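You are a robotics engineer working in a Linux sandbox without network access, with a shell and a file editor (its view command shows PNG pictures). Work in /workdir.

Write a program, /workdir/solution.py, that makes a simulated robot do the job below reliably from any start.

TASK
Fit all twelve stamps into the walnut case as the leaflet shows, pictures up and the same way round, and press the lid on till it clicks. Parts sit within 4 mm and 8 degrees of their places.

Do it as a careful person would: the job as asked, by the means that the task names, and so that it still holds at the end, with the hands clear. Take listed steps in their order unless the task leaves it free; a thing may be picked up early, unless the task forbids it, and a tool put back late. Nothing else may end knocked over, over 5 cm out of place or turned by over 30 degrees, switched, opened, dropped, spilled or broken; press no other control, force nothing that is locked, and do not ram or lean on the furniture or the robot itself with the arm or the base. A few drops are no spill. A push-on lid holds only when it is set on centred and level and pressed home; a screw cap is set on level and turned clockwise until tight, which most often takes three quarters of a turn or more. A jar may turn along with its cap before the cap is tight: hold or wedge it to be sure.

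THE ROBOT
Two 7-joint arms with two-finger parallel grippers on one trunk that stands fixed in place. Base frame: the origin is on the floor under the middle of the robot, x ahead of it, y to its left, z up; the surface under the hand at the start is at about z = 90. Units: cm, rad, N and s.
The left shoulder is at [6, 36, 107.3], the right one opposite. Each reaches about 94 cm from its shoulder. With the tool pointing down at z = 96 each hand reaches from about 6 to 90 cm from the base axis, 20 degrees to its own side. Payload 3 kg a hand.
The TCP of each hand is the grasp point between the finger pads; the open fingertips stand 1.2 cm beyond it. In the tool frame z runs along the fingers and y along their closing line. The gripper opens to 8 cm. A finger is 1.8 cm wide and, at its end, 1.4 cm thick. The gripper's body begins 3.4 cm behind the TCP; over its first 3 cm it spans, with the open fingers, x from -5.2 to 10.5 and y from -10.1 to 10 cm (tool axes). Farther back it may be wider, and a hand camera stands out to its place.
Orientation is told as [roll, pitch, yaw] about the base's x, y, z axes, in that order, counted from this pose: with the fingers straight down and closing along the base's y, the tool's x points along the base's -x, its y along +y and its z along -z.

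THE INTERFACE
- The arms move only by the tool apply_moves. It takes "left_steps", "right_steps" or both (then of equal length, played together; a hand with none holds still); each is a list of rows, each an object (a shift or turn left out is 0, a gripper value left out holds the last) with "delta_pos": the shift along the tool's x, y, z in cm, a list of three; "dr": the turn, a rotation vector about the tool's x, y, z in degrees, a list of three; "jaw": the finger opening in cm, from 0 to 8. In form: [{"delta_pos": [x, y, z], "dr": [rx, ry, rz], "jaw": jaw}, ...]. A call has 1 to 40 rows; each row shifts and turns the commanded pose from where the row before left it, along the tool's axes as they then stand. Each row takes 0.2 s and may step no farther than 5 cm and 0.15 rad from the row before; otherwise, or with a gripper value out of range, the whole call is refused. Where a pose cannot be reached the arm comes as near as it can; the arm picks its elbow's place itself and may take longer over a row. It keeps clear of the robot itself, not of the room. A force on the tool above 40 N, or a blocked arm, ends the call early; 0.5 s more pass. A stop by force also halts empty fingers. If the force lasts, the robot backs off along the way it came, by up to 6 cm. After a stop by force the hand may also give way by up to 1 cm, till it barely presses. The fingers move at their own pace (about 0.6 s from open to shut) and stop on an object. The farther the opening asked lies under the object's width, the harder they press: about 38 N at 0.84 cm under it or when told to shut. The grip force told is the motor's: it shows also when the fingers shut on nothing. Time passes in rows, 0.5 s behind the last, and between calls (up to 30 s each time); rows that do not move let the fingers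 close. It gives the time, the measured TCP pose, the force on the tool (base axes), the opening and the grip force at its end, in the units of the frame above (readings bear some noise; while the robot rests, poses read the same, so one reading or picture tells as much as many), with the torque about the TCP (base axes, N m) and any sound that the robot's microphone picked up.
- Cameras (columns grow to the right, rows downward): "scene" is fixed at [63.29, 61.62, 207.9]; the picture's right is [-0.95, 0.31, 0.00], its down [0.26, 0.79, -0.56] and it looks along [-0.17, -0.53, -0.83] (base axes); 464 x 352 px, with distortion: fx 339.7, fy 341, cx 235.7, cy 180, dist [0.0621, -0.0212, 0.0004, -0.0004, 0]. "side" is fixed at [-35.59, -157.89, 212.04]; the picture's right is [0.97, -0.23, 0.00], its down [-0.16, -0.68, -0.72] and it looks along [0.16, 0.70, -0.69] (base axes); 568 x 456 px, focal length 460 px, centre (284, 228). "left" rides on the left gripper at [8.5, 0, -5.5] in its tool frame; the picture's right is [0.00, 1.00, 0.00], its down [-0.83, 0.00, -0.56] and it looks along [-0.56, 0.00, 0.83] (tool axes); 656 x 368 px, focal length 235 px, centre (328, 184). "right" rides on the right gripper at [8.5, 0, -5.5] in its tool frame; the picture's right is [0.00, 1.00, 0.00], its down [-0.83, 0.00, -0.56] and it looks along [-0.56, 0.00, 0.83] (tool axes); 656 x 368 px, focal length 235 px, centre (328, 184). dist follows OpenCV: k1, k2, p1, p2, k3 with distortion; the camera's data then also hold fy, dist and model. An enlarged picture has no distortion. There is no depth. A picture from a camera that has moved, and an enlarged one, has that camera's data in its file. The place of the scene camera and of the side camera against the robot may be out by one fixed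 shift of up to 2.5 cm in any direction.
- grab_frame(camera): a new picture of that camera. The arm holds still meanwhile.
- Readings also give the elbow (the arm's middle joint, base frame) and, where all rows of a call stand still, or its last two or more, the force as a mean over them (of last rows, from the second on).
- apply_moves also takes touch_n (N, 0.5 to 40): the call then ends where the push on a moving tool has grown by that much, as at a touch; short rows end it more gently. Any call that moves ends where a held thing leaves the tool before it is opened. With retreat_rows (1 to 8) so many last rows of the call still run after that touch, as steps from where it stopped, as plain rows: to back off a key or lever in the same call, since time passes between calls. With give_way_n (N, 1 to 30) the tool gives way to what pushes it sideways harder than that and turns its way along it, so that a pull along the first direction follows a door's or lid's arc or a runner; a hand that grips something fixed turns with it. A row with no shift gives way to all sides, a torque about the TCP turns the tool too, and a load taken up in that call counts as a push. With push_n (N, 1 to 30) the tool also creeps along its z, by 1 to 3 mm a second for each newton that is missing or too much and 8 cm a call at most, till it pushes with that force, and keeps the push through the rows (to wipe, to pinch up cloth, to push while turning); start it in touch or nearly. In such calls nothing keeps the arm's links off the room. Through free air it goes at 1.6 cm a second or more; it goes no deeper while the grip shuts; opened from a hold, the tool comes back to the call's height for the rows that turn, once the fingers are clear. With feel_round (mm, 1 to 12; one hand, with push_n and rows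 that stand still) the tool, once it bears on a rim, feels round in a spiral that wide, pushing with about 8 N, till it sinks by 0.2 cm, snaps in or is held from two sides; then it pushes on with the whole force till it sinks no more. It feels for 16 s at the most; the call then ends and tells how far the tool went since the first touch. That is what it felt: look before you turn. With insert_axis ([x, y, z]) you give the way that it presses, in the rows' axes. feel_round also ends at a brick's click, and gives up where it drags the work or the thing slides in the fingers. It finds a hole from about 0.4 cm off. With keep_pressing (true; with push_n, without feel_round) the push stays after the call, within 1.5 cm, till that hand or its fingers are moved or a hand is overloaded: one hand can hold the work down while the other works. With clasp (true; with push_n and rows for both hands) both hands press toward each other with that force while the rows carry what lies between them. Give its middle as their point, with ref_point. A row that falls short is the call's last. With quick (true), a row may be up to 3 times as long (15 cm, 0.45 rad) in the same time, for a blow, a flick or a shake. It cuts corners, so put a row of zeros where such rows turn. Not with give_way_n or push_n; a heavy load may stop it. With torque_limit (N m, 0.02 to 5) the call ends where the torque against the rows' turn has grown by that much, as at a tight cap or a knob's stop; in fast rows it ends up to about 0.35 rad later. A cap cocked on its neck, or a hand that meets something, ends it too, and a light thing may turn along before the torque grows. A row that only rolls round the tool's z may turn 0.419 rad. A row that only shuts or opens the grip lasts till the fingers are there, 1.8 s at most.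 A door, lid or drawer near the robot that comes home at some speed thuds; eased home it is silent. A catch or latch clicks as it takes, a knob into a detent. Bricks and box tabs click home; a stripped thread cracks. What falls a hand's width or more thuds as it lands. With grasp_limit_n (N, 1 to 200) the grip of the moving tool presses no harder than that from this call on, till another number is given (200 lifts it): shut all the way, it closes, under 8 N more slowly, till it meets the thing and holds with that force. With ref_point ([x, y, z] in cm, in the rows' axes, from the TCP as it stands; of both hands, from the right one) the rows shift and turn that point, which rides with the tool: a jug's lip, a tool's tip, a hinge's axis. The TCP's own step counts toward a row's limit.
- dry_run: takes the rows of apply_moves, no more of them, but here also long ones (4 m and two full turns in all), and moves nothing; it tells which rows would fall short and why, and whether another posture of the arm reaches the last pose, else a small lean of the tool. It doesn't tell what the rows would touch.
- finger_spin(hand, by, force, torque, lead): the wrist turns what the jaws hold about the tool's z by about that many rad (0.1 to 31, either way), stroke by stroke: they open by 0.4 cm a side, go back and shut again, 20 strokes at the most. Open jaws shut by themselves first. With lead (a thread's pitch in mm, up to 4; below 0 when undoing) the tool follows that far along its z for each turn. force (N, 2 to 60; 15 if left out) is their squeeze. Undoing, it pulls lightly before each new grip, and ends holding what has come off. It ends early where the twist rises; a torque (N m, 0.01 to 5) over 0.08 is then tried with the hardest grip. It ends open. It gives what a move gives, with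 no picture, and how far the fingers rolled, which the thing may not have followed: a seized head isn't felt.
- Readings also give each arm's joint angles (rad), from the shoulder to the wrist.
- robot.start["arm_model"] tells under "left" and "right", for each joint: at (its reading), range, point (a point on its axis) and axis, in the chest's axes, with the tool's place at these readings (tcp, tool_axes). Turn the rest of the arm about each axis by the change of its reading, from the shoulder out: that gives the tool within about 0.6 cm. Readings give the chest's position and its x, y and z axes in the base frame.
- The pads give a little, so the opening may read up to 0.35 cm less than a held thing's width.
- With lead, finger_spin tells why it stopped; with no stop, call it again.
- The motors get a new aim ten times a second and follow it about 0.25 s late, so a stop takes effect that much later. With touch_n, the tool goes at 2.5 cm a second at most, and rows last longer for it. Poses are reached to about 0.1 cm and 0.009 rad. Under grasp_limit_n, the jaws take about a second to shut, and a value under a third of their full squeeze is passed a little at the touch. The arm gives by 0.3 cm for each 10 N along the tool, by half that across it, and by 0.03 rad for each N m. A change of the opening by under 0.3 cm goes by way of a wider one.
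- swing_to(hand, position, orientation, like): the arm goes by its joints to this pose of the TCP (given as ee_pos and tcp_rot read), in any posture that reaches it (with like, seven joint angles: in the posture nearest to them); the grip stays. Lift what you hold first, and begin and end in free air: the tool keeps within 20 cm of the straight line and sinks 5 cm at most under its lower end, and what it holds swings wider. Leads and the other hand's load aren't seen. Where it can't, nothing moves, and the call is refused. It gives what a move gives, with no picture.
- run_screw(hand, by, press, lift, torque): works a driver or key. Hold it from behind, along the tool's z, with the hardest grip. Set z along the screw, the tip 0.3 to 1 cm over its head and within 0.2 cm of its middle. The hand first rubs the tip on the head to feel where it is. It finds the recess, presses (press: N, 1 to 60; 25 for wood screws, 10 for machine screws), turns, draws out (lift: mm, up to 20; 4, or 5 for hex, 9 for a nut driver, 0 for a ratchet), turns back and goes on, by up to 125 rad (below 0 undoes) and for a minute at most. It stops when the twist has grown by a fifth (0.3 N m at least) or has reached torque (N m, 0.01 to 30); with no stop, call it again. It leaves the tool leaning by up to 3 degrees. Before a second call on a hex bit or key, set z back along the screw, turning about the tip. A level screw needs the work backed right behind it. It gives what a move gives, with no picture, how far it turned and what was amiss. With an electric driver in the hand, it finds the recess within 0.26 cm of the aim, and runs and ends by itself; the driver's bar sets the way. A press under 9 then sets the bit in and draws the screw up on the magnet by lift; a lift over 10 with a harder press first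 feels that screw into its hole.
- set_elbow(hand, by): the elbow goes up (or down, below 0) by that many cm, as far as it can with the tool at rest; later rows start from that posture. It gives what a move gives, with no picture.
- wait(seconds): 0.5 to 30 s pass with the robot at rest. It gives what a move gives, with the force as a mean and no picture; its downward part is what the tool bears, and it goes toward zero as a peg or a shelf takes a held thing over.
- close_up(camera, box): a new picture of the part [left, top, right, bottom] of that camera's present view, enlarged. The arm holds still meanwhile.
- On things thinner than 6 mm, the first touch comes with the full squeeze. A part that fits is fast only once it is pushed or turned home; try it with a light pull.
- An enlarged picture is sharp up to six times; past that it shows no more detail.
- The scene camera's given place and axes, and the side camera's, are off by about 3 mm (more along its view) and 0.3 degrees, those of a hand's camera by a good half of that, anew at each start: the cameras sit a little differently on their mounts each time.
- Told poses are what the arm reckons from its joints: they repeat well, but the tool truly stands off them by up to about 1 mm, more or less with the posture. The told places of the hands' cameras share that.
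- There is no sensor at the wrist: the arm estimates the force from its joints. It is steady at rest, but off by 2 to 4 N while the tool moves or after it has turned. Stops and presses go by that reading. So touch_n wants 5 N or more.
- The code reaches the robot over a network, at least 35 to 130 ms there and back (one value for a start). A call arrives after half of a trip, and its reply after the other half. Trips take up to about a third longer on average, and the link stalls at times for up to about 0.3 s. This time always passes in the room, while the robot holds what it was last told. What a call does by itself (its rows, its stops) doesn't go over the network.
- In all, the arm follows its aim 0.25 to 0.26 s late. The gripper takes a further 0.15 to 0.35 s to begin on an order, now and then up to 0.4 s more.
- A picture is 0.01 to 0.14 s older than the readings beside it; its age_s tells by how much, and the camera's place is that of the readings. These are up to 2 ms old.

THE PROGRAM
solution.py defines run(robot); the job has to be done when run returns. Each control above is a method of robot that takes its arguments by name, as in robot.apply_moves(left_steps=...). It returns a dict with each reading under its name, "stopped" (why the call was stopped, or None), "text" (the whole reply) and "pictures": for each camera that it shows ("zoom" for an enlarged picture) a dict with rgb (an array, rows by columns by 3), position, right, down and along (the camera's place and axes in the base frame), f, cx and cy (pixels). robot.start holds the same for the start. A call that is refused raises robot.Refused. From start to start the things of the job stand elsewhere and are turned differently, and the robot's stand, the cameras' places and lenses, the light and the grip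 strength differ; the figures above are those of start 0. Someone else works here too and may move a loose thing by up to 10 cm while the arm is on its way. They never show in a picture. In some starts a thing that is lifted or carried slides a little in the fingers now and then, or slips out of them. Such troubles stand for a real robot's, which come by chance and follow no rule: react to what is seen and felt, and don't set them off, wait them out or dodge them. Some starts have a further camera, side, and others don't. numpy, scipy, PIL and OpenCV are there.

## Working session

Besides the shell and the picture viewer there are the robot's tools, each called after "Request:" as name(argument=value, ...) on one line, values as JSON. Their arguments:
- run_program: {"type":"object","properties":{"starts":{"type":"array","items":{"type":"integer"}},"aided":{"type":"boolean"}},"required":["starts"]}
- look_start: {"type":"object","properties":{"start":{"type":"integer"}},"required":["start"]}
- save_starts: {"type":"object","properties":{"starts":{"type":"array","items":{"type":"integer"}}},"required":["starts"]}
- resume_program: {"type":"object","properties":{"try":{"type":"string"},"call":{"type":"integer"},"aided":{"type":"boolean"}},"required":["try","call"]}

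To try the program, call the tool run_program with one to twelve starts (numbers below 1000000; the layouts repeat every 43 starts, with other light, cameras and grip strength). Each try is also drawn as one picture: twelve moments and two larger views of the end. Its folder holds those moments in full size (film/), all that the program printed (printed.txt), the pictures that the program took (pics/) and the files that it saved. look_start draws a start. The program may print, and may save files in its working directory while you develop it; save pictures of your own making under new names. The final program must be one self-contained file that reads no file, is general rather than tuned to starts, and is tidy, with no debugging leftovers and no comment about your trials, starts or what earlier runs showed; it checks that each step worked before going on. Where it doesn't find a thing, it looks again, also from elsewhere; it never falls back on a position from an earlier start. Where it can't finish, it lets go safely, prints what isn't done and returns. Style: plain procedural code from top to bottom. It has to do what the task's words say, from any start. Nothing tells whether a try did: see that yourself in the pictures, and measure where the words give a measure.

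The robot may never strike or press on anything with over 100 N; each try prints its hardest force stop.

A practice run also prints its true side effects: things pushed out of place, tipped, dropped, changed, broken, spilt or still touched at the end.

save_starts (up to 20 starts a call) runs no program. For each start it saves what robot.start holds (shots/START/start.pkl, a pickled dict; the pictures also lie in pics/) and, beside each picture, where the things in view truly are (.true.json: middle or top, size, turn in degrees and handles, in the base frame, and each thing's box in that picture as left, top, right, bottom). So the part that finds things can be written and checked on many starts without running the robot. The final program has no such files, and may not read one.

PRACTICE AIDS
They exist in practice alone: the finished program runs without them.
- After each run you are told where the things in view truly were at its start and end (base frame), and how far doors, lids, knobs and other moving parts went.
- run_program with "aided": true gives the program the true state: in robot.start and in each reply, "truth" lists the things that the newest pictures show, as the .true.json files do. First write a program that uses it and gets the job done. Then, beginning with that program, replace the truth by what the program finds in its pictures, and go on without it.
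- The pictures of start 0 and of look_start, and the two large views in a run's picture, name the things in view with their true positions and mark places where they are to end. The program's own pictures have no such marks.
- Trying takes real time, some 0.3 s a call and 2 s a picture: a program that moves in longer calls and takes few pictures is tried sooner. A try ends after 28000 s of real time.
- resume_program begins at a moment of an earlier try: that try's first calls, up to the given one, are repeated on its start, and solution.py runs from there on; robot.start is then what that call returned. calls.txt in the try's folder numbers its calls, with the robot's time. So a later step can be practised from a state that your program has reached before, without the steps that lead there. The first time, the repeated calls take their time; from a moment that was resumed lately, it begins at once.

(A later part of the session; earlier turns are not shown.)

Request:
run_program(starts=[97,54,73,62,111,50,72,46], aided=true)

```text
start 97: the program ran to its end; ended at 953 s after 533 calls; force stops 0; side effects: none; picture: runs/029_start97/film.png
truly, at the start (base frame, cm): walnut stamp case middle [75.7, 5.6, 91.0], turned -176.0 degrees; house stamp middle [77.0, -18.0, 91.3], turned 10.0 degrees; bird stamp middle [79.3, -34.2, 91.3], turned -39.0 degrees; leaf stamp middle [73.7, 16.1, 91.3], turned -30.0 degrees; toadstool stamp middle [62.2, 18.0, 91.3], turned -53.0 degrees; cat stamp middle [60.7, 4.4, 91.3], turned 54.0 degrees; tree stamp middle [64.8, -24.0, 91.3], turned 139.0 degrees; heart stamp middle [74.3, -7.0, 91.3], turned 21.0 degrees; star stamp middle [84.8, -8.8, 91.3], turned 179.0 degrees; flower stamp middle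 [59.6, -4.3, 91.3], turned -24.0 degrees; cup stamp middle [85.0, 17.2, 91.3], turned 150.0 degrees; apple stamp middle [74.7, 29.5, 91.3], turned 44.0 degrees; cloud stamp middle [66.8, -15.0, 91.3], turned 169.0 degrees; stamp case lid middle [64.7, -40.8, 92.2], turned 85.0 degrees
truly, at the end (base frame, cm): walnut stamp case middle [76.0, 5.5, 91.0], turned -176.0 degrees; house stamp middle [81.2, 2.8, 91.9], turned -176.0 degrees; bird stamp middle [76.3, 2.4, 91.9], turned -176.0 degrees; leaf stamp middle [71.3, 1.1, 91.9], turned -176.0 degrees; tree stamp middle [82.9, 7.9, 91.9], turned -177.0 degrees; heart stamp middle [80.0, 5.7, 91.9], turned -176.0 degrees; star stamp middle [75.9, 5.4, 91.9], turned -176.0 degrees; flower stamp middle [79.9, 8.7, 91.9], turned -176.0 degrees; cup stamp middle [75.0, 8.3, 91.9], turned -176.0 degrees; apple stamp middle [69.8, 6.9, 91.9], turned -176.0 degrees; cloud stamp middle [69.8, 8.9, 91.9], turned -176.0 degrees; stamp case lid middle [76.0, 5.5, 93.6], turned -176.0 degrees; ink refill middle [75.0, -74.0, 96.7], turned -90.0 degrees; trim ring middle [75.0, -68.0, 94.0], turned -90.0 degrees; pen barrel middle [75.0, -62.0, 95.5], turned -90.0 degrees; pen parts block middle [75.0, -68.0, 92.2], turned -90.0 degrees
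truly, parts that move: left stock cupboard door turns from 0 (shut) to 108 (open) degrees: 0 at the start, 0 to 0 on the way, 0 at the end
real 981 cpu 203 packed 12 533 All twelve stamps are in their places and the lid has clicked.

start 54: the program ran to its end; ended at 466 s after 274 calls; force stops 0; side effects: none; picture: runs/029_start54/film.png
truly, at the start (base frame, cm): walnut stamp case middle [75.7, 5.6, 91.0], turned -176.0 degrees; house stamp middle [77.0, -18.0, 91.3], turned 10.0 degrees; bird stamp middle [79.3, -34.2, 91.3], turned -39.0 degrees; leaf stamp middle [73.7, 16.1, 91.3], turned -30.0 degrees; toadstool stamp middle [62.2, 18.0, 91.3], turned -53.0 degrees; cat stamp middle [60.7, 4.4, 91.3], turned 54.0 degrees; tree stamp middle [64.8, -24.0, 91.3], turned 139.0 degrees; heart stamp middle [74.3, -7.0, 91.3], turned 21.0 degrees; star stamp middle [84.8, -8.8, 91.3], turned 179.0 degrees; flower stamp middle [59.6, -4.3, 91.3], turned -24.0 degrees; cup stamp middle [85.0, 17.2, 91.3], turned 150.0 degrees; apple stamp middle [74.7, 29.5, 91.3], turned 44.0 degrees; cloud stamp middle [66.8, -15.0, 91.3], turned 169.0 degrees; stamp case lid middle [64.7, -40.8, 92.2], turned 85.0 degrees
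truly, at the end (base frame, cm): walnut stamp case middle [76.0, 5.5, 91.0], turned -176.0 degrees; house stamp middle [81.2, 2.9, 91.9], turned -175.0 degrees; bird stamp middle [76.3, 2.5, 91.9], turned -176.0 degrees; leaf stamp middle [71.3, 1.1, 91.9], turned -176.0 degrees; toadstool stamp middle [73.2, 5.2, 92.6], turned 172.0 degrees; cat stamp middle [70.0, 3.9, 91.9], turned -176.0 degrees; tree stamp middle [82.8, 8.0, 91.9], turned -176.0 degrees; heart stamp middle [74.3, -7.0, 91.3], turned 21.0 degrees; star stamp middle [84.8, -8.8, 91.3], turned 179.0 degrees; flower stamp middle [59.6, -4.3, 91.3], turned -24.0 degrees; cup stamp middle [85.0, 17.2, 91.3], turned 150.0 degrees; apple stamp middle [74.7, 29.5, 91.3], turned 44.0 degrees; cloud stamp middle [66.8, -15.0, 91.3], turned 169.0 degrees; stamp case lid middle [64.7, -40.8, 92.2], turned 85.0 degrees; ink refill middle [75.0, -74.0, 96.7], turned -90.0 degrees; trim ring middle [75.0, -68.0, 94.0], turned -90.0 degrees
real 643 cpu 162 packed 5 274 Not done: the lid is off; not packed: toadstool, apple, heart, flower, star, cup, cloud

start 73: the program ran to its end; ended at 924 s after 549 calls; force stops 0; side effects: none; picture: runs/029_start73/film.png
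truly, at the start (base frame, cm): walnut stamp case middle [68.6, 9.1, 91.0], turned 6.0 degrees; house stamp middle [63.7, -22.3, 91.3], turned 168.0 degrees; bird stamp middle [82.0, -29.6, 91.3], turned -42.0 degrees; leaf stamp middle [68.7, 24.1, 91.3], turned 113.0 degrees; toadstool stamp middle [57.9, 19.5, 91.3], turned 170.0 degrees; cat stamp middle [81.0, 22.1, 91.3], turned -171.0 degrees; tree stamp middle [84.7, -8.4, 91.3], turned 2.0 degrees; heart stamp middle [76.1, -3.9, 91.3], turned -160.0 degrees; star stamp middle [64.5, -3.3, 91.3], turned -63.0 degrees; flower stamp middle [73.0, -20.5, 91.3], turned -116.0 degrees; cup stamp middle [75.8, 29.2, 91.3], turned 89.0 degrees; apple stamp middle [70.0, 32.6, 91.3], turned -43.0 degrees; cloud stamp middle [84.5, 8.0, 91.3], turned -136.0 degrees; stamp case lid middle [68.4, -40.5, 92.2], turned 83.0 degrees
truly, at the end (base frame, cm): walnut stamp case middle [68.8, 8.9, 91.0], turned 6.0 degrees; house stamp middle [74.1, 6.4, 91.9], turned -174.0 degrees; bird stamp middle [69.2, 5.9, 91.9], turned -174.0 degrees; leaf stamp middle [64.2, 4.3, 91.9], turned -174.0 degrees; toadstool stamp middle [65.8, 7.4, 91.9], turned -174.0 degrees; cat stamp middle [62.9, 7.1, 91.9], turned -174.0 degrees; tree stamp middle [75.6, 11.5, 91.9], turned -174.0 degrees; heart stamp middle [72.9, 9.2, 91.9], turned -174.0 degrees; star stamp middle [68.8, 8.9, 91.9], turned -174.0 degrees; flower stamp middle [72.6, 12.2, 91.9], turned -174.0 degrees; cup stamp middle [67.6, 11.7, 91.9], turned -174.0 degrees; apple stamp middle [62.5, 10.0, 91.9], turned -174.0 degrees; cloud stamp middle [62.4, 12.2, 91.9], turned -174.0 degrees; stamp case lid middle [68.8, 8.9, 93.6], turned 6.0 degrees; ink refill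 middle [75.0, -69.0, 96.7], turned -90.0 degrees; trim ring middle [75.0, -63.0, 94.0], turned -90.0 degrees
real 949 cpu 163 packed 12 549 All twelve stamps are in their places and the lid has clicked.

start 62: the program ran to its end; ended at 724 s after 453 calls; force stops 0; side effects: none; picture: runs/029_start62/film.png
truly, at the start (base frame, cm): walnut stamp case middle [69.8, -6.9, 91.0], turned 67.0 degrees; house stamp middle [69.0, -32.9, 91.3], turned 99.0 degrees; bird stamp middle [74.2, -21.4, 91.3], turned -169.0 degrees; leaf stamp middle [63.2, 13.2, 91.3], turned 83.0 degrees; toadstool stamp middle [82.6, 14.6, 91.3], turned -121.0 degrees; cat stamp middle [76.0, 18.2, 91.3], turned -42.0 degrees; tree stamp middle [84.5, -11.6, 91.3], turned -126.0 degrees; heart stamp middle [58.0, -26.5, 91.3], turned 126.0 degrees; star stamp middle [75.4, -32.1, 91.3], turned 61.0 degrees; flower stamp middle [94.7, -37.0, 91.3], turned -88.0 degrees; cup stamp middle [73.1, 8.5, 91.3], turned -51.0 degrees; apple stamp middle [69.9, 20.4, 91.3], turned -120.0 degrees; cloud stamp middle [68.7, 26.9, 91.3], turned -13.0 degrees; stamp case lid middle [65.4, -49.5, 92.2], turned -80.0 degrees
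truly, at the end (base frame, cm): walnut stamp case middle [74.9, -6.2, 91.0], turned 66.0 degrees; house stamp middle [79.8, -2.9, 91.9], turned -114.0 degrees; bird stamp middle [77.8, -7.4, 91.9], turned -114.0 degrees; leaf stamp middle [76.6, -12.5, 91.9], turned -114.0 degrees; toadstool stamp middle [74.7, -9.6, 91.9], turned -114.0 degrees; cat stamp middle [73.5, -12.2, 91.9], turned -114.0 degrees; tree stamp middle [76.0, 1.1, 91.9], turned -114.0 degrees; heart stamp middle [76.7, -2.4, 91.9], turned -114.0 degrees; star stamp middle [75.1, -6.2, 91.9], turned -114.0 degrees; flower stamp middle [74.0, -1.3, 91.9], turned -114.0 degrees; cup stamp middle [71.9, -5.8, 91.9], turned -113.0 degrees; apple stamp middle [70.9, -10.9, 91.9], turned -114.0 degrees; cloud stamp middle [69.0, -10.0, 91.9], turned -114.0 degrees; stamp case lid middle [74.9, -6.2, 93.6], turned -114.0 degrees; pen barrel middle [75.0, -67.0, 95.5], turned -90.0 degrees; ink refill middle [75.0, -79.0, 96.7], turned -90.0 degrees
truly, parts that move: left stock cupboard door turns from 0 (shut) to 108 (open) degrees: 0 at the start, 0 to 0 on the way, 0 at the end; right stock cupboard door turns from 0 (shut) to 108 (open) degrees: 0 at the start, 0 to 0 on the way, 0 at the end
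real 811 cpu 148 packed 12 453 All twelve stamps are in their places and the lid has clicked.

start 111: the program ran to its end; ended at 479 s after 300 calls; force stops 0; side effects: none; picture: runs/029_start111/film.png
truly, at the start (base frame, cm): walnut stamp case middle [78.3, -3.6, 91.0], turned -90.0 degrees; house stamp middle [79.2, -16.7, 91.3], turned -13.0 degrees; bird stamp middle [70.6, -20.5, 91.3], turned 163.0 degrees; leaf stamp middle [71.9, 21.8, 91.3], turned 1.0 degrees; toadstool stamp middle [60.3, 14.8, 91.3], turned 82.0 degrees; cat stamp middle [84.0, 24.9, 91.3], turned 58.0 degrees; tree stamp middle [82.6, -23.3, 91.3], turned 127.0 degrees; heart stamp middle [63.1, -28.6, 91.3], turned -87.0 degrees; star stamp middle [61.8, 0.0, 91.3], turned -81.0 degrees; flower stamp middle [82.0, -30.3, 91.3], turned 57.0 degrees; cup stamp middle [83.2, 11.4, 91.3], turned -140.0 degrees; apple stamp middle [59.4, -7.0, 91.3], turned -62.0 degrees; cloud stamp middle [61.0, 8.0, 91.3], turned -105.0 degrees; stamp case lid middle [76.8, -49.6, 92.2], turned -53.0 degrees
truly, at the end (base frame, cm): walnut stamp case middle [78.5, -3.6, 91.0], turned -89.0 degrees; house stamp middle [81.5, 1.5, 91.9], turned -89.0 degrees; bird stamp middle [81.5, -3.4, 91.9], turned -89.0 degrees; leaf stamp middle [82.6, -8.6, 91.9], turned -89.0 degrees; toadstool stamp middle [79.6, -6.7, 91.9], turned -89.0 degrees; cat stamp middle [79.7, -9.6, 91.9], turned -89.0 degrees; tree stamp middle [76.4, 3.5, 91.9], turned -89.0 degrees; heart stamp middle [78.5, 0.5, 91.9], turned -89.0 degrees; star stamp middle [78.6, -3.6, 91.9], turned -89.0 degrees; flower stamp middle [75.5, 0.6, 91.9], turned -89.0 degrees; cup stamp middle [75.6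, -4.4, 91.9], turned -89.0 degrees; apple stamp middle [76.7, -9.6, 91.9], turned -89.0 degrees; cloud stamp middle [74.5, -9.5, 91.9], turned -89.0 degrees; stamp case lid middle [78.5, -3.6, 93.6], turned -89.0 degrees; pen barrel middle [75.0, -67.0, 95.5], turned -90.0 degrees; pen parts block middle [75.0, -73.0, 92.2], turned -90.0 degrees
truly, parts that move: left stock cupboard door turns from 0 (shut) to 108 (open) degrees: 0 at the start, 0 to 0 on the way, 0 at the end
real 579 cpu 56 packed 12 300 All twelve stamps are in their places and the lid has clicked.

start 50: the program ran to its end; ended at 679 s after 395 calls; force stops 0; side effects: none; picture: runs/029_start50/film.png
truly, at the start (base frame, cm): walnut stamp case middle [79.9, 11.4, 91.0], turned -91.0 degrees; house stamp middle [64.3, -18.8, 91.3], turned 127.0 degrees; bird stamp middle [60.4, -1.6, 91.3], turned -13.0 degrees; leaf stamp middle [60.4, 36.7, 91.3], turned -103.0 degrees; toadstool stamp middle [80.4, 27.1, 91.3], turned -143.0 degrees; cat stamp middle [68.1, 30.5, 91.3], turned 178.0 degrees; tree stamp middle [69.5, -9.0, 91.3], turned 33.0 degrees; heart stamp middle [62.2, 4.7, 91.3], turned -73.0 degrees; star stamp middle [74.7, -19.3, 91.3], turned -109.0 degrees; flower stamp middle [74.1, 24.0, 91.3], turned -88.0 degrees; cup stamp middle [79.2, -7.1, 91.3], turned 83.0 degrees; apple stamp middle [67.6, 11.8, 91.3], turned -141.0 degrees; cloud stamp middle [89.4, 41.6, 91.3], turned 174.0 degrees; stamp case lid middle [94.3, -28.0, 92.2], turned -172.0 degrees
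truly, at the end (base frame, cm): walnut stamp case middle [80.0, 11.4, 91.0], turned -91.0 degrees; house stamp middle [83.2, 16.5, 91.9], turned -91.0 degrees; bird stamp middle [83.1, 11.5, 91.9], turned -91.0 degrees; leaf stamp middle [84.0, 6.3, 91.9], turned -91.0 degrees; toadstool stamp middle [81.1, 8.5, 91.9], turned -91.0 degrees; cat stamp middle [81.0, 5.4, 91.9], turned -89.0 degrees; tree stamp middle [78.2, 18.6, 91.9], turned -91.0 degrees; heart stamp middle [80.2, 15.6, 91.9], turned -91.0 degrees; star stamp middle [80.2, 11.5, 91.9], turned -91.0 degrees; flower stamp middle [77.2, 15.7, 91.9], turned -91.0 degrees; cup stamp middle [77.2, 10.7, 91.9], turned -91.0 degrees; apple stamp middle [78.0, 5.5, 91.9], turned -89.0 degrees; cloud stamp middle [76.0, 5.7, 91.9], turned -91.0 degrees; stamp case lid middle [80.0, 11.4, 93.6], turned -91.0 degrees; ink refill middle [75.0, -64.0, 96.7], turned -90.0 degrees; trim ring middle [75.0, -58.0, 94.0], turned -90.0 degrees
real 770 cpu 119 packed 12 395 All twelve stamps are in their places and the lid has clicked.

start 72: the program ran to its end; ended at 774 s after 443 calls; force stops 0; side effects: none; picture: runs/029_start72/film.png
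truly, at the start (base frame, cm): walnut stamp case middle [75.5, 3.5, 91.0], turned -90.0 degrees; house stamp middle [70.5, -14.8, 91.3], turned 104.0 degrees; bird stamp middle [64.0, 1.6, 91.3], turned 150.0 degrees; leaf stamp middle [83.1, 27.3, 91.3], turned 54.0 degrees; toadstool stamp middle [63.7, 22.8, 91.3], turned 144.0 degrees; cat stamp middle [70.3, 26.4, 91.3], turned -162.0 degrees; tree stamp middle [79.7, -19.1, 91.3], turned -38.0 degrees; heart stamp middle [62.1, -6.4, 91.3], turned 77.0 degrees; star stamp middle [68.8, -8.1, 91.3], turned 4.0 degrees; flower stamp middle [59.9, -16.0, 91.3], turned -179.0 degrees; cup stamp middle [95.7, 34.2, 91.3], turned 155.0 degrees; apple stamp middle [71.7, 18.1, 91.3], turned 153.0 degrees; cloud stamp middle [59.8, 16.1, 91.3], turned 115.0 degrees; stamp case lid middle [69.4, -40.2, 92.2], turned -94.0 degrees
truly, at the end (base frame, cm): walnut stamp case middle [75.5, 3.4, 91.0], turned -90.0 degrees; house stamp middle [78.6, 8.4, 91.9], turned -90.0 degrees; bird stamp middle [78.6, 3.5, 91.9], turned -90.0 degrees; leaf stamp middle [79.6, -1.6, 91.9], turned -90.0 degrees; toadstool stamp middle [76.7, 0.3, 91.9], turned -90.0 degrees; cat stamp middle [76.7, -2.6, 91.9], turned -90.0 degrees; tree stamp middle [73.6, 10.4, 91.9], turned -90.0 degrees; heart stamp middle [75.6, 7.5, 91.9], turned -90.0 degrees; star stamp middle [75.6, 3.4, 91.9], turned -90.0 degrees; flower stamp middle [72.7, 7.5, 91.9], turned -90.0 degrees; cup stamp middle [72.6, 2.5, 91.9], turned -90.0 degrees; apple stamp middle [73.8, -2.6, 91.9], turned -90.0 degrees; cloud stamp middle [71.6, -2.5, 91.9], turned -90.0 degrees; stamp case lid middle [75.5, 3.4, 93.6], turned -90.0 degrees; ink refill middle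 [75.0, -69.0, 96.7], turned -90.0 degrees; trim ring middle [75.0, -63.0, 94.0], turned -90.0 degrees
truly, parts that move: right stock cupboard door turns from 0 (shut) to 108 (open) degrees: 0 at the start, 0 to 0 on the way, 0 at the end
real 796 cpu 113 packed 12 443 All twelve stamps are in their places and the lid has clicked.

start 46: the program ran to its end; ended at 741 s after 399 calls; force stops 0; side effects: none; picture: runs/029_start46/film.png
truly, at the start (base frame, cm): walnut stamp case middle [76.5, 3.8, 91.0], turned -99.0 degrees; house stamp middle [74.3, -22.9, 91.3], turned 41.0 degrees; bird stamp middle [62.5, -16.8, 91.3], turned 62.0 degrees; leaf stamp middle [78.2, 21.6, 91.3], turned -161.0 degrees; toadstool stamp middle [78.8, 27.7, 91.3], turned 175.0 degrees; cat stamp middle [72.3, 36.2, 91.3], turned -94.0 degrees; tree stamp middle [82.5, -16.0, 91.3], turned 89.0 degrees; heart stamp middle [63.9, -4.5, 91.3], turned 25.0 degrees; star stamp middle [70.0, -12.0, 91.3], turned 150.0 degrees; flower stamp middle [61.0, 8.6, 91.3], turned -134.0 degrees; cup stamp middle [86.0, 30.7, 91.3], turned 79.0 degrees; apple stamp middle [59.2, 30.1, 91.3], turned 93.0 degrees; cloud stamp middle [62.3, 22.0, 91.3], turned -165.0 degrees; stamp case lid middle [93.8, -29.5, 92.2], turned 8.0 degrees; pen barrel middle [75.0, -57.0, 95.5], turned -90.0 degrees
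truly, at the end (base frame, cm): walnut stamp case middle [76.5, 3.7, 91.0], turned -99.0 degrees; house stamp middle [80.4, 8.1, 91.9], turned -99.0 degrees; bird stamp middle [79.6, 3.3, 91.9], turned -99.0 degrees; leaf stamp middle [79.7, -2.0, 91.9], turned -99.0 degrees; toadstool stamp middle [77.1, 0.4, 91.9], turned -100.0 degrees; cat stamp middle [76.7, -2.5, 91.9], turned -99.0 degrees; tree stamp middle [75.7, 10.9, 91.9], turned -99.0 degrees; heart stamp middle [77.3, 7.7, 91.9], turned -100.0 degrees; star stamp middle [76.7, 3.6, 91.9], turned -100.0 degrees; cup stamp middle [73.6, 3.3, 91.9], turned -99.0 degrees; apple stamp middle [73.8, -2.0, 91.9], turned -99.0 degrees; cloud stamp middle [71.7, -1.5, 91.9], turned -99.0 degrees; stamp case lid middle [76.5, 3.7, 93.6], turned 81.0 degrees; ink refill middle [75.0, -69.0, 96.7], turned -90.0 degrees; trim ring middle [75.0, -63.0, 94.0], turned -90.0 degrees; pen barrel middle [75.0, -57.0, 95.5], turned -90.0 degrees
truly, parts that move: top drawer slides from 0 (shut) to 475 (open) mm: 0 at the start, 0 to 0 on the way, 0 at the end; right stock cupboard door turns from 0 (shut) to 108 (open) degrees: 0 at the start, 0 to 0 on the way, 0 at the end
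real 866 cpu 199 packed 12 399 All twelve stamps are in their places and the lid has clicked.
```

```bash
cd /workdir/dev && cp -r src keep/src029 && ls; cat build.sh; wc -l src/*; ./d 029_start54 | sed -n '/DROP toadstool/,$p' | cut -c1-220 | head -80
```

```text
A.pkl
base.py
build.sh
d
data.py
drops.pkl
ds.py
e1.py
ed.py
falls.pkl
final.py
gen.py
keep
mkfalls.py
mont.py
p
prim.pkl
prim.py
q.py
rec.py
res.sh
sab.py
slips.py
sol.py
soldev.py
src
surveys.pkl
t1.py
t10.py
t11.py
t12.py
t2.py
t3.py
t4.py
t5.py
t6.py
t7.py
t8.py
t9.py
tex.py
tex2.py
top.py
v.py
#!/bin/bash
# sol.py: all sources with DEV lines; dev build (with recorder) goes to solution.py with "dev", the clean one with "final"
cd /workdir/dev; cat src/*.py > sol.py
grep -v '# DEV$' sol.py > final.py
cat sol.py rec.py > soldev.py
[ "$1" = dev ] && cp soldev.py ../solution.py
[ "$1" = final ] && cp final.py ../solution.py
python3 -m pyflakes final.py 2>/dev/null; python3 -c "import final"
[ "$1" = sab ] && cat soldev.py sab.py > ../solution.py; true
  119 src/00_head.py
  117 src/10_geom.py
  189 src/20_models.py
  204 src/30_vision.py
  175 src/40_motion.py
  207 src/50_find.py
  229 src/60_carry.py
  185 src/70_pack.py
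   61 src/80_lid.py
   32 src/90_run.py
 1518 total
120 DROP toadstool slot [73.17 3.68]
127 track heart .96 .99 [0 -.04 0] 
137 track heart .95 .99 [.02 .05 0] 
146 track heart .99 .99 [-.02 -.09 .01] 
155 track heart .95 .99 [.05 0 0] 
165 track heart .97 .99 [-.11 .08 .01] 
174 track star .98 .99 [.07 -.09 .02] 
174 track heart .94 .99 [.12 -.09 .02] 
182 track flower .81 .99 [-.03 -.01 -.05] 
188 lead toadstool B .59 .6 -.03 89 err [-.05 .11 -.17] true tilt 90
188 lead toadstool B .59 .6 -.03 89 err [-.05 .11 -.17] true tilt 90
191 track cup .71 1.0 [.05 -.06 -.05] 
191 track apple .92 .99 [.08 -.08 .01] 
207 MISS [-.16 .1 .13 -.1 -.2 .3] []
208 track star .99 .99 [-.01 -.08 .03] 
217 track cloud .91 .99 [-.03 -.15 .01] 
238 MISS [-.09 -.03 .2 -.2 .2 -.2] []
246 track lid .95 1.0 [.03 -.01 .01] 
254 MISS [-.24 .09 .02 -.1 -.2 .2] []
264 UNWOUND [-1.10, .68, 1.53, 1.74, -.76, 1.32, -2.47]
273 UNWOUND [-.46, .22, .65, 1.70, -.25, 1.24, -1.75]
274 Not done: the lid is off; not packed: toadstool, apple, heart, flower, star, cup, cloud
```

```bash
cd /workdir/dev && cat src/00_head.py src/10_geom.py src/20_models.py
```

```text
"""Fit the twelve stamps into the walnut case as the leaflet shows, then press the lid on.

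Lengths are in cm and angles in rad. A pose is a 4x4 matrix, in the base frame unless
its name says otherwise. A box is a pair of its middle's pose and its half sizes.
"""
from operator import itemgetter
from types import SimpleNamespace

import cv2
import numpy as np
from scipy import fft, ndimage
from scipy.spatial.transform import Rotation

# ---------------------------------------------------------------- the stamp set

# The leaflet, in the order of its steps: each stamp's middle in the case and its cell.
# The case's x runs to the right of the pictures and its y toward their tops.
LEAFLET = {
    "house": ((-5, 3), (6, 4)), "leaf": ((5, 4), (6, 2)),
    "cat": ((6, 1), (4, 4)), "bird": ((0, 3), (4, 4)),
    "tree": ((-7, -2), (2, 6)), "toadstool": ((3, 1), (2, 4)),
    "apple": ((6, -2), (4, 2)), "heart": ((-4, 0), (4, 2)),
    "flower": ((-4, -3), (4, 4)), "star": ((0, 0), (4, 2)),
    "cup": ((1, -3), (6, 4)), "cloud": ((6, -4), (4, 2)),
}
# How far each stamp is nudged from its middle, up to its neighbours, to leave the play to those after it.
SNUG = {
    "house": (-0.08, 0.08), "leaf": (0.08, 0.08), "cat": (0.08, 0.16), "bird": (-0.16, 0.08),
    "tree": (-0.08, 0.06), "toadstool": (0.16, 0.16), "apple": (0.08, 0.24), "heart": (-0.16, 0.16),
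    "flower": (-0.16, 0.1), "star": (0.0, 0.16), "cup": (-0.24, 0.1), "cloud": (-0.08, 0.08),
}
COLOURS = {
    "house": (110, 34, 25), "leaf": (45, 72, 33), "cat": (128, 101, 22), "bird": (34, 53, 88),
    "tree": (28, 82, 73), "toadstool": (69, 44, 22), "apple": (76, 74, 67), "heart": (141, 83, 87),
    "flower": (136, 73, 17), "star": (68, 45, 83), "cloud": (29, 28, 25), "cup": (138, 129, 109),
    "cream": (150, 141, 114), "dark": (38, 33, 26), "red": (97, 29, 20), "rose": (138, 91, 80),
    "slate": (69, 64, 53), "sky": (91, 101, 114), "amber": (133, 85, 31), "peach": (147, 112, 73),
    "sage": (91, 106, 75), "green": (52, 66, 33), "gold": (128, 104, 40), "rubber": (30, 28, 25),
    "walnut": (56, 38, 26), "maple": (126, 102, 64), "felt": (122, 114, 96), "counter": (116, 90, 52),
    "dim maple": (84, 65, 38), "foam": (82, 77, 64), "salmon": (135, 62, 42), "anything": (0, 0, 255),
}
LAMPLIGHT = (150, 144, 125)
# The print on each stamp, in tenths of a mm: ellipses (x, y, rx, ry) and polygons.
# Narrow stamps repeat it once in every 2 cm, and all have a bar under it.
PRINTS = {
    "house": [("cream", [-78, 34, 78, 34, 78, -96, -78, -96]),
              ("rose", [0, 125, 104, 27, -104, 27]),
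              ("slate", [-52, -4, -13, -4, -13, -44, -52, -44]),
              ("slate", [12, -23, 52, -23, 52, -96, 12, -96])],
    "leaf": [("cream", [-13, 46, -10, 17, -34, -4, -37, 20]),
             ("cream", [75, 71, 78, 42, 54, 22, 51, 46]),
             ("cream", [-12, 5, 18, -1, 31, -27, -2, -17]),
             ("cream", [32, 17, 63, 12, 75, -13, 42, -5]),
             ("sage", [31, 58, 34, 30, 11, 9, 7, 33]),
             ("sage", [-56, -9, -26, -14, -13, -39, -46, -31])],
    "cat": [("red", [-59, 146, -17, 104, -65, 74]), ("red", [59, 146, 17, 104, 65, 74]),
            ("red", [60, -80, 105, -57, 105, -4, 127, -4, 127, -70, 70, -98]),
            ("dark", [0, -44, 71, 72]), ("dark", [0, 54, 68, 57])],
    "bird": [("sky", [-150, 61, -55, 17, -72, -35, -118, -23]),
             ("cream", [0, -11, 88, 66]), ("cream", [62, 54, 50, 50]),
             ("sky", [-16, -8, 47, 29]), ("amber", [103, 68, 149, 51, 103, 38])],
    "tree": [("cream", [0, 64, 30, 7, -30, 7]), ("cream", [0, 38, 42, -19, -42, -19]),
             ("cream", [0, 13, 53, -45, -53, -45])],
    "toadstool": [("cream", [15, -5, 20, -55, -20, -55, -15, -5]),
                  ("cream", [56, -7, -56, -7, -49, 21, -30, 43, 0, 52, 30, 43, 49, 21])],
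    "apple": [("cream", [0, -3, 45, 44]), ("green", [9, 65, 42, 65, 25, 38, 1, 36])],
    "heart": [("cream", [-16, -52, -23, -34, -50, 11, -53, 36, -39, 54, -18, 58, -1, 48,
                         7, 31, 21, 42, 46, 42, 63, 15, 48, -12, -1, -41])],
    "flower": [("cream", [-50, 66, 56, 56]), ("cream", [33, 78, 56, 56]), ("cream", [69, 3, 56, 56]),
               ("cream", [11, -54, 56, 56]), ("cream", [-64, -17, 56, 56]), ("peach", [0, 15, 31, 31])],
    "star": [("cream", [-11, 71, 15, 35, 58, 37, 32, 2, 46, -38, 5, -24, -30, -52, -27, -8,
                        -64, 17, -23, 29])],
    "cloud": [("cream", [0, 13, 36, 33]), ("cream", [-35, -3, 26, 24]),
              ("cream", [35, -3, 26, 24]), ("cream", [0, -10, 22, 21])],
    "cup": [("dark", [78, 2, 41, 39]), ("cup", [78, 2, 30, 29]),
            ("dark", [-78, 58, 78, 58, 54, -65, -54, -65]),
            ("red", [0, 60, 78, 21]), ("slate", [0, -73, 103, 16])],
}
STAMP_HEIGHT, STAMP_PLAY = 2.6, 0.08
# The layers under a stamp's block, each with its colour and its thickness, and how far they stand back.
STAMP_LAYERS, LAYER_INSET = [("red", 0.2), ("foam", 0.3)], 0.08

CASE_HALF, INSIDE_HALF = np.array([8.8, 5.8]), np.array([8.04, 5.04])
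FLOOR_HEIGHT, SHOULDER_HEIGHT, RIM_HEIGHT = 0.58, 1.36, 2.0
# The edges that run round the case: how far out from the inside, how high, the way across
# (outward, upward), the two colours, and the outward slopes of view that show the edge.
CASE_RINGS = [(-0.01, 0.58, (1, 1), "felt", "walnut", (-9, -0.15)),
              (0.01, 1.36, (0, 1), "walnut", "dim maple", (-9, -0.3)),
              (0.02, 1.96, (1, 1), "dim maple", "maple", (-9, -0.3)),
              (0.02, 1.96, (1, 0), "felt", "maple", (0.05, 9)),
              (0.36, 1.93, (1, 0), "maple", "walnut", (-0.45, 0.15)),
              (0.35, 1.96, (1, 0), "maple", "dim maple", (0.15, 9)),
              (0.36, 1.37, (1, -1), "dim maple", "walnut", (0.15, 9)),
              (0.78, 1.30, (1, 1), "walnut", "counter", (-0.45, 0.0))]
LID_HEIGHT, LID_THICKNESS, KNOB_HEIGHT, KNOB_RADIUS = 2.3, 0.4, 2.0, 1.1
# The lid's gold sprigs are the leaf's print: each one's place and its size and turn, as complex numbers.
LID_SPRIGS = [(-6.32 + 2.98j, 1.48 + 0.03j), (-3.46 + 2.76j, -1.70 - 0.51j), (-3.96 - 0.24j, -0.12 + 1.71j),
              (-6.08 + 0.06j, 1.25 - 0.41j), (-6.38 - 2.84j, -0.60 - 1.21j), (-3.45 - 2.99j, -1.40 + 0.60j)]
LEAFLET_HALF_WIDTH, LEAFLET_LENGTH, LEAFLET_SLOPE = 21.0, 30.0, 1.08

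# ---------------------------------------------------------------- the robot

COUNTER_Z = 90.0
UP = np.array([0.0, 0.0, 1.0])
SIDE = {"left": 1, "right": -1}
SHOULDER, ARM_LENGTH, WRIST_OFFSET, HAND_LENGTH = np.array([6, 36, 107.3]), 71.9, 8.8, 20.7
PLAIN_POSTURE = [0, 0.4, 0, 1.8, 0, 0.8, -0.8]
FINGERS_DOWN = np.diag([-1.0, 1.0, -1.0])
CAMERA_MOUNT = np.array([[0, -0.8277, -0.5611, 8.5], [1, 0, 0, 0], [0, -0.5611, 0.8277, -5.4], [0, 0, 0, 1]])
CAMERA_DOWN = 0.595  # the hand's lean at which its camera looks straight down
# The outline of an open finger's black tip, in tenths of a mm on a plane before the hand's camera.
TIP_OUTLINE, TIP_DEPTH = [381, 266, 486, 264, 555, 389, 488, 505, 401, 501, 382, 413, 366, 394, 356, 344], 9.5


# How unsure a pose is, along and about its axes: of a thing that lies flat, that may not, or that has fallen.
LYING = np.array([0.5, 0.5, 0.08, 0.004, 0.004, 0.15])
ASKEW = np.array([0.5, 0.5, 0.6, 0.2, 0.2, 0.15])
FALLEN = np.array([2.0, 2.0, 2.0, 0.2, 0.2, 0.2])
CARRY_Z = COUNTER_Z + 5.0

# ---------------------------------------------------------------- geometry

def make_pose(position, rotation=None):
    pose = np.eye(4)
    pose[:3, 3] = position
    if rotation is not None:
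        pose[:3, :3] = rotation
    return pose


def level_pose(position, yaw):
    c, s = np.cos(yaw), np.sin(yaw)
    return make_pose(position, [[c, -s, 0], [s, c, 0], [0, 0, 1]])


def nudge(change):
    """The pose for a shift and a rotation vector, six numbers in all."""
    return make_pose(change[:3], Rotation.from_rotvec(change[3:]).as_matrix())


def turn_between(direction, other):
    """The least turn that lays one unit vector along another, either way round."""
    axis = np.cross(direction, other) * np.sign(np.dot(direction, other))
    return nudge([0, 0, 0, *unit(axis) * np.arcsin(min(np.linalg.norm(axis), 1))])


def shifted(pose, by):
    return make_pose(by) @ pose


def raised(pose, by):
    return shifted(pose, (0, 0, by))


def inverse(pose):
    return make_pose(-pose[:3, :3].T @ pose[:3, 3], pose[:3, :3].T)


def carry(pose, points):
    return np.asarray(points, float) @ pose[:3, :3].T + pose[:3, 3]


def yaw_of(pose):
    return np.arctan2(-pose[0, 1], pose[1, 1])


def levelled(pose):
    return level_pose(pose[:3, 3], yaw_of(pose))


def tilt_of(pose):
    return np.arccos(np.clip(pose[2, 2], -1, 1))


def is_upright(pose):
    return pose[2, 2] > 0.7


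def turn_of(pose):
    return Rotation.from_matrix(pose[:3, :3]).magnitude()


def wrap(angle, period=2 * np.pi):
    return (angle + period / 2) % period - period / 2


def unit(vectors):
    return vectors / (np.linalg.norm(vectors, axis=-1, keepdims=True) + 1e-12)


def grid(*axes):
    """All combinations of the axes' values, one to a row."""
    return np.stack(np.meshgrid(*axes, indexing="ij"), -1).reshape(-1, len(axes)).astype(float)


def make_box(pose, low, high):
    low, high = np.array(low, float), np.array(high, float)
    return pose @ make_pose((low + high) / 2), abs(high - low) / 2


def carry_boxes(pose, boxes):
    return [(pose @ middle, half) for middle, half in boxes]


def swollen(boxes, margin):
    return [(pose, half + margin) for pose, half in boxes]


def lowest(boxes):
    return min(pose[2, 3] - abs(pose[2, :3]) @ half for pose, half in boxes)


def clearance(boxes, others):
    """The least gap between two sets of boxes; below 0 where they overlap."""
    if not others:
        return np.inf
    (a, a_half), (b, b_half) = [map(np.array, zip(*group)) for group in (boxes, others)]
    own, their = np.broadcast_arrays(a[:, None, :3, :3].swapaxes(2, 3), b[None, :, :3, :3].swapaxes(2, 3))
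    crossed = np.cross(own[:, :, :, None], their[:, :, None]).reshape(len(a), len(b), 9, 3)
    axes = np.concatenate([own, their, unit(crossed + 1e-6)], 2).swapaxes(2, 3)
    apart = abs((a[:, None, None, :3, 3] - b[None, :, None, :3, 3]) @ axes)
    widths = a_half[:, None, None] @ abs(own @ axes) + b_half[None, :, None] @ abs(their @ axes)
    return (apart - widths).max(3).min()


def hidden(eye, points, boxes):
    """Which points have a box between them and the eye."""
    blocked = np.zeros(len(points), bool)
    for pose, half in boxes:
        start = carry(inverse(pose), eye)
        way = (points - eye) @ pose[:3, :3] + 1e-9
        a, b = (-half - start) / way, (half - start) / way
        enter, leave = np.minimum(a, b).max(1), np.maximum(a, b).min(1)
        blocked |= (enter < leave) & (enter < 0.995) & (leave > 0)
    return blocked



# ---------------------------------------------------------------- models of the things
# A model has colour edges and the solid boxes that may hide them. Each edge is seven triples:
# a point, the directions along and across the edge, two directions from both of which it
# shows, and the colours behind and ahead of it.

def polygon(numbers):
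    values = np.array(numbers, float) / 100
    if len(values) > 4:
        return values.reshape(-1, 2)
    angles = np.linspace(0, 2 * np.pi, 40, endpoint=False)
    return values[:2] + np.c_[np.cos(angles), np.sin(angles)] * values[2:]


def rectangle(half):
    return np.array([[1, 1], [-1, 1], [-1, -1], [1, -1]]) * np.asarray(half, float)


def walk(corners, z, spacing):
    """Evenly spaced points round a level polygon, its direction and its right-hand normal at each."""
    corners = np.c_[corners, np.full(len(corners), z)]
    legs = np.roll(corners, -1, 0) - corners
    ends = np.r_[0, np.cumsum(np.linalg.norm(legs, axis=1))]
    marks = np.arange(spacing / 2, ends[-1], spacing)
    leg = np.searchsorted(ends, marks) - 1
    along = unit(legs)[leg]
    return corners[leg] + along * (marks - ends[leg])[:, None], along, np.cross(along, UP)


def stack_edges(*parts):
    return np.stack(np.broadcast_arrays(*parts), 1).astype(float)


def carry_edges(pose, edges):
    return np.concatenate([carry(pose, edges[:, :1]), edges[:, 1:5] @ pose[:3, :3].T, edges[:, 5:]], 1)


def paint(shapes, half, ground):
    """A face's picture, with 100 pixels to the cm."""
    size = np.round(200 * half).astype(int) + 1
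    face = np.full((size[1], size[0], 3), COLOURS[ground], np.uint8)
    for colour, corners in shapes:
        cv2.fillPoly(face, [np.round((corners + half) * 100).astype(np.int32)], COLOURS[colour])
    return face


def printed_edges(shapes, half, ground, spacing):
    face, edges = paint(shapes, half, ground), []
    for _, corners in shapes:
        points, along, across = walk(corners, 0, spacing)
        sides = [face[tuple(np.round(((points + d * across)[:, :2] + half) * 100).astype(int).T[::-1])]
                 for d in (-0.025, 0.025)]
        clear = np.linalg.norm(tone(sides[0]) - tone(sides[1]), axis=1) > 0.45
        edges.append(stack_edges(points, along, across, UP, UP, *sides)[clear])
    return np.vstack(edges)


def make_template(shapes, half, face_z, origin, yaws=(-np.pi, np.pi), by_stripes=False):
    """What a search looks for: a face at its height over the counter, turned between two yaws.

    `origin` is the thing's pose in the face's frame.
    """
    pitch = 0.14 if by_stripes else 0.22
    face = cv2.resize(paint(shapes, half + 2, "counter"), None, fx=0.1, fy=0.1, interpolation=cv2.INTER_AREA)
    return {"looks": looks(cv2.GaussianBlur(face, (0, 0), 5.5 * pitch), 0.1, COLOURS["cream"], by_stripes),
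            "by_stripes": by_stripes, "pitch": pitch, "half": half, "face_z": face_z, "origin": origin,
            "yaws": np.arange(*yaws, 0.5 / np.linalg.norm(half))}


def stamp_half(name):
    return (np.array(LEAFLET[name][1]) - STAMP_PLAY) / 2


def print_of(name):
    half = stamp_half(name)
    count = max(LEAFLET[name][1]) // 2 if min(half) < 1 else 1
    stride = 2 * half / count * (half == half.max())
    bar = rectangle((0.8 * half[0], 0.09)) + (0, 0.2 - half[1])
    shapes = [("dark" if name in ("cat", "cup") else "cream", bar)]
    for k in np.arange(count) - (count - 1) / 2:
        shapes += [(colour, polygon(numbers) + k * stride) for colour, numbers in PRINTS[name]]
    return shapes


def stamp_model(name):
    """A stamp's picture, with the origin in the middle of its top."""
    half, shapes = stamp_half(name), print_of(name)
    return {"edges": printed_edges(shapes, half, name, 0.09), "solids": [],
            "template": make_template([(name, rectangle(half + 0.2)), *shapes], half - 0.1,
                                      STAMP_HEIGHT, np.eye(4))}


def block_model(name):
    """A stamp from any side: the outlines of its faces and the layers under its block.

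    Its templates are the top, the underside and two sides.
    """
    edges, templates, (middle, half) = [], [], shape_of(name)[0]
    for tilt, turn in ((0, 0), (2, 0), (1, 0), (1, 1), (1, 2), (1, 3)):
        axes = level_pose(0, turn * np.pi / 2) @ nudge([0, 0, 0, tilt * np.pi / 2, 0, 0])
        x, y, z = half @ abs(axes[:3, :3]) - 0.02
        face, shapes, base = middle @ axes @ make_pose((0, 0, z)), [], -y
        for colour, thickness in STAMP_LAYERS if tilt == 1 else []:
            shapes.append((colour, rectangle((x - LAYER_INSET, thickness / 2)) + (0, base + thickness / 2)))
            base += thickness
        shapes.append((name, rectangle((x, (y - base) / 2)) + (0, (y + base) / 2)))
        if tilt == 2:
            shapes = [("red", rectangle((x - LAYER_INSET, y - LAYER_INSET)))]
        own = printed_edges(shapes, np.array([x, y]) + 0.1, "anything", 0.12)
        own[own[:, 0, 1] < base - 0.01, 0, 2] = -LAYER_INSET
        edges.append(carry_edges(face, own))
        shapes += [("salmon" if tilt else colour, corners) for colour, corners in print_of(name) if tilt != 1]
        margin = 0.25 if tilt else -0.1
        templates.append(make_template(shapes, np.array([x, y]) + margin, 2 * z, inverse(face), by_stripes=True))
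    return {"edges": np.vstack(edges), "solids": [], "templates": templates[:4]}


def lid_model():
    """The lid, with the origin in the middle of its top, under the knob."""
    leaves = [polygon(numbers) @ (1, 1j) for _, numbers in PRINTS["leaf"]]
    leaves = [side * (place + leaf * turn) for place, turn in LID_SPRIGS for side in (1, -1) for leaf in leaves]
    shapes = [("gold", np.c_[leaf.real, leaf.imag]) for leaf in leaves]
    return {"edges": printed_edges(shapes, CASE_HALF, "walnut", 0.2), "solids": shape_of("lid")[-1:],
            "template": make_template([("walnut", rectangle(CASE_HALF)), *shapes], CASE_HALF + 0.4,
                                      LID_HEIGHT, np.eye(4), (-np.pi, 0))}


def case_model():
    """The empty case, with the origin in the middle of its underside."""
    edges = []
    for beyond, z, (outward, upward), behind, ahead, (least, most) in CASE_RINGS:
        points, along, out = walk(rectangle(INSIDE_HALF + beyond), z, 0.3)
        ring = stack_edges(points, along, out * outward + UP * upward, out - least * UP, most * UP - out,
                           COLOURS[behind], COLOURS[ahead])
        edges.append(ring[(abs(points[:, :2]) < INSIDE_HALF - 0.5).any(1)])
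    shapes = [("walnut", rectangle(CASE_HALF)), ("felt", rectangle(INSIDE_HALF - 0.15))]
    return {"edges": np.vstack(edges), "solids": swollen(shape_of("case")[1:], -0.37),
            "template": make_template(shapes, CASE_HALF + 0.8, 0.7, make_pose(-0.7 * UP), (-np.pi, 0))}


def leaflet_model():
    """The leaflet's white lower margin, with the origin in the middle of the edge that it stands on."""
    margin = [("felt", rectangle((LEAFLET_HALF_WIDTH, 2)) + (0, 2))]
    return {"template": make_template(margin, np.array([LEAFLET_HALF_WIDTH + 3, 2]), 0, np.eye(4), (-2.1, -1.05))}


def fingertip_model():
    """Both open fingertips, in the camera's frame."""
    edges = []
    for side in (1, -1):
        points, along, across = walk(polygon(TIP_OUTLINE) * (side, 1), TIP_DEPTH, 0.08)
        edges.append(stack_edges(points, along, side * across, -UP, -UP, COLOURS["rubber"], (100, 88, 66)))
    return {"edges": np.vstack(edges), "solids": []}


def shape_of(name):
    """The boxes that a thing fills, in its own frame."""
    if name == "leaflet":
        slope = nudge([0, 0, 0, LEAFLET_SLOPE, 0, 0])
        return [make_box(slope, (-LEAFLET_HALF_WIDTH - 0.6, 0, -17), (LEAFLET_HALF_WIDTH + 0.6, LEAFLET_LENGTH, 0.5))]
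    if name in LEAFLET:
        return [make_box(np.eye(4), (*-stamp_half(name), -STAMP_HEIGHT), (*stamp_half(name), 0))]
    (x, y), (inner_x, inner_y) = CASE_HALF, INSIDE_HALF
    plate, walls = (FLOOR_HEIGHT, RIM_HEIGHT) if name == "case" else (-LID_THICKNESS, -LID_HEIGHT)
    parts = [((-x, -y, 0), (x, y, plate))]
    parts += [((side * inner_x, -y, 0), (side * x, y, walls)) for side in (1, -1)]
    parts += [((-x, side * inner_y, 0), (x, side * y, walls)) for side in (1, -1)]
    if name == "lid":
        parts.append(((-KNOB_RADIUS, -KNOB_RADIUS, 0), (KNOB_RADIUS, KNOB_RADIUS, KNOB_HEIGHT)))
    return [make_box(np.eye(4), low, high) for low, high in parts]


COUNTER = make_box(np.eye(4), (40, -120, 80), (120, 80, COUNTER_Z))


def finger_boxes(hand_pose, opening, margin=0.0):
    boxes = []
    for side in (-1, 1):
        for x, inner, outer, top, tip in ((0.92, 0.0, 1.45, -0.9, 1.25), (1.1, 0.6, 2.7, -4.6, -0.7)):
            boxes.append(make_box(hand_pose, (-x - margin, side * (opening / 2 + inner - margin), top),
                                  (x + margin, side * (opening / 2 + outer + margin), tip + margin)))
    return boxes


def hand_boxes(hand_pose, opening):
    """The fingers, the gripper's body and the camera on its stalk."""
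    return [*finger_boxes(hand_pose, opening), make_box(hand_pose, (-3.2, -10.3, -11), (3.2, 10.3, -3.6)),
            make_box(hand_pose, (-5.2, -5.2, -25), (5.2, 5.2, -6)), make_box(hand_pose, (0, -2, -9), (11, 2, -3.9))]
```

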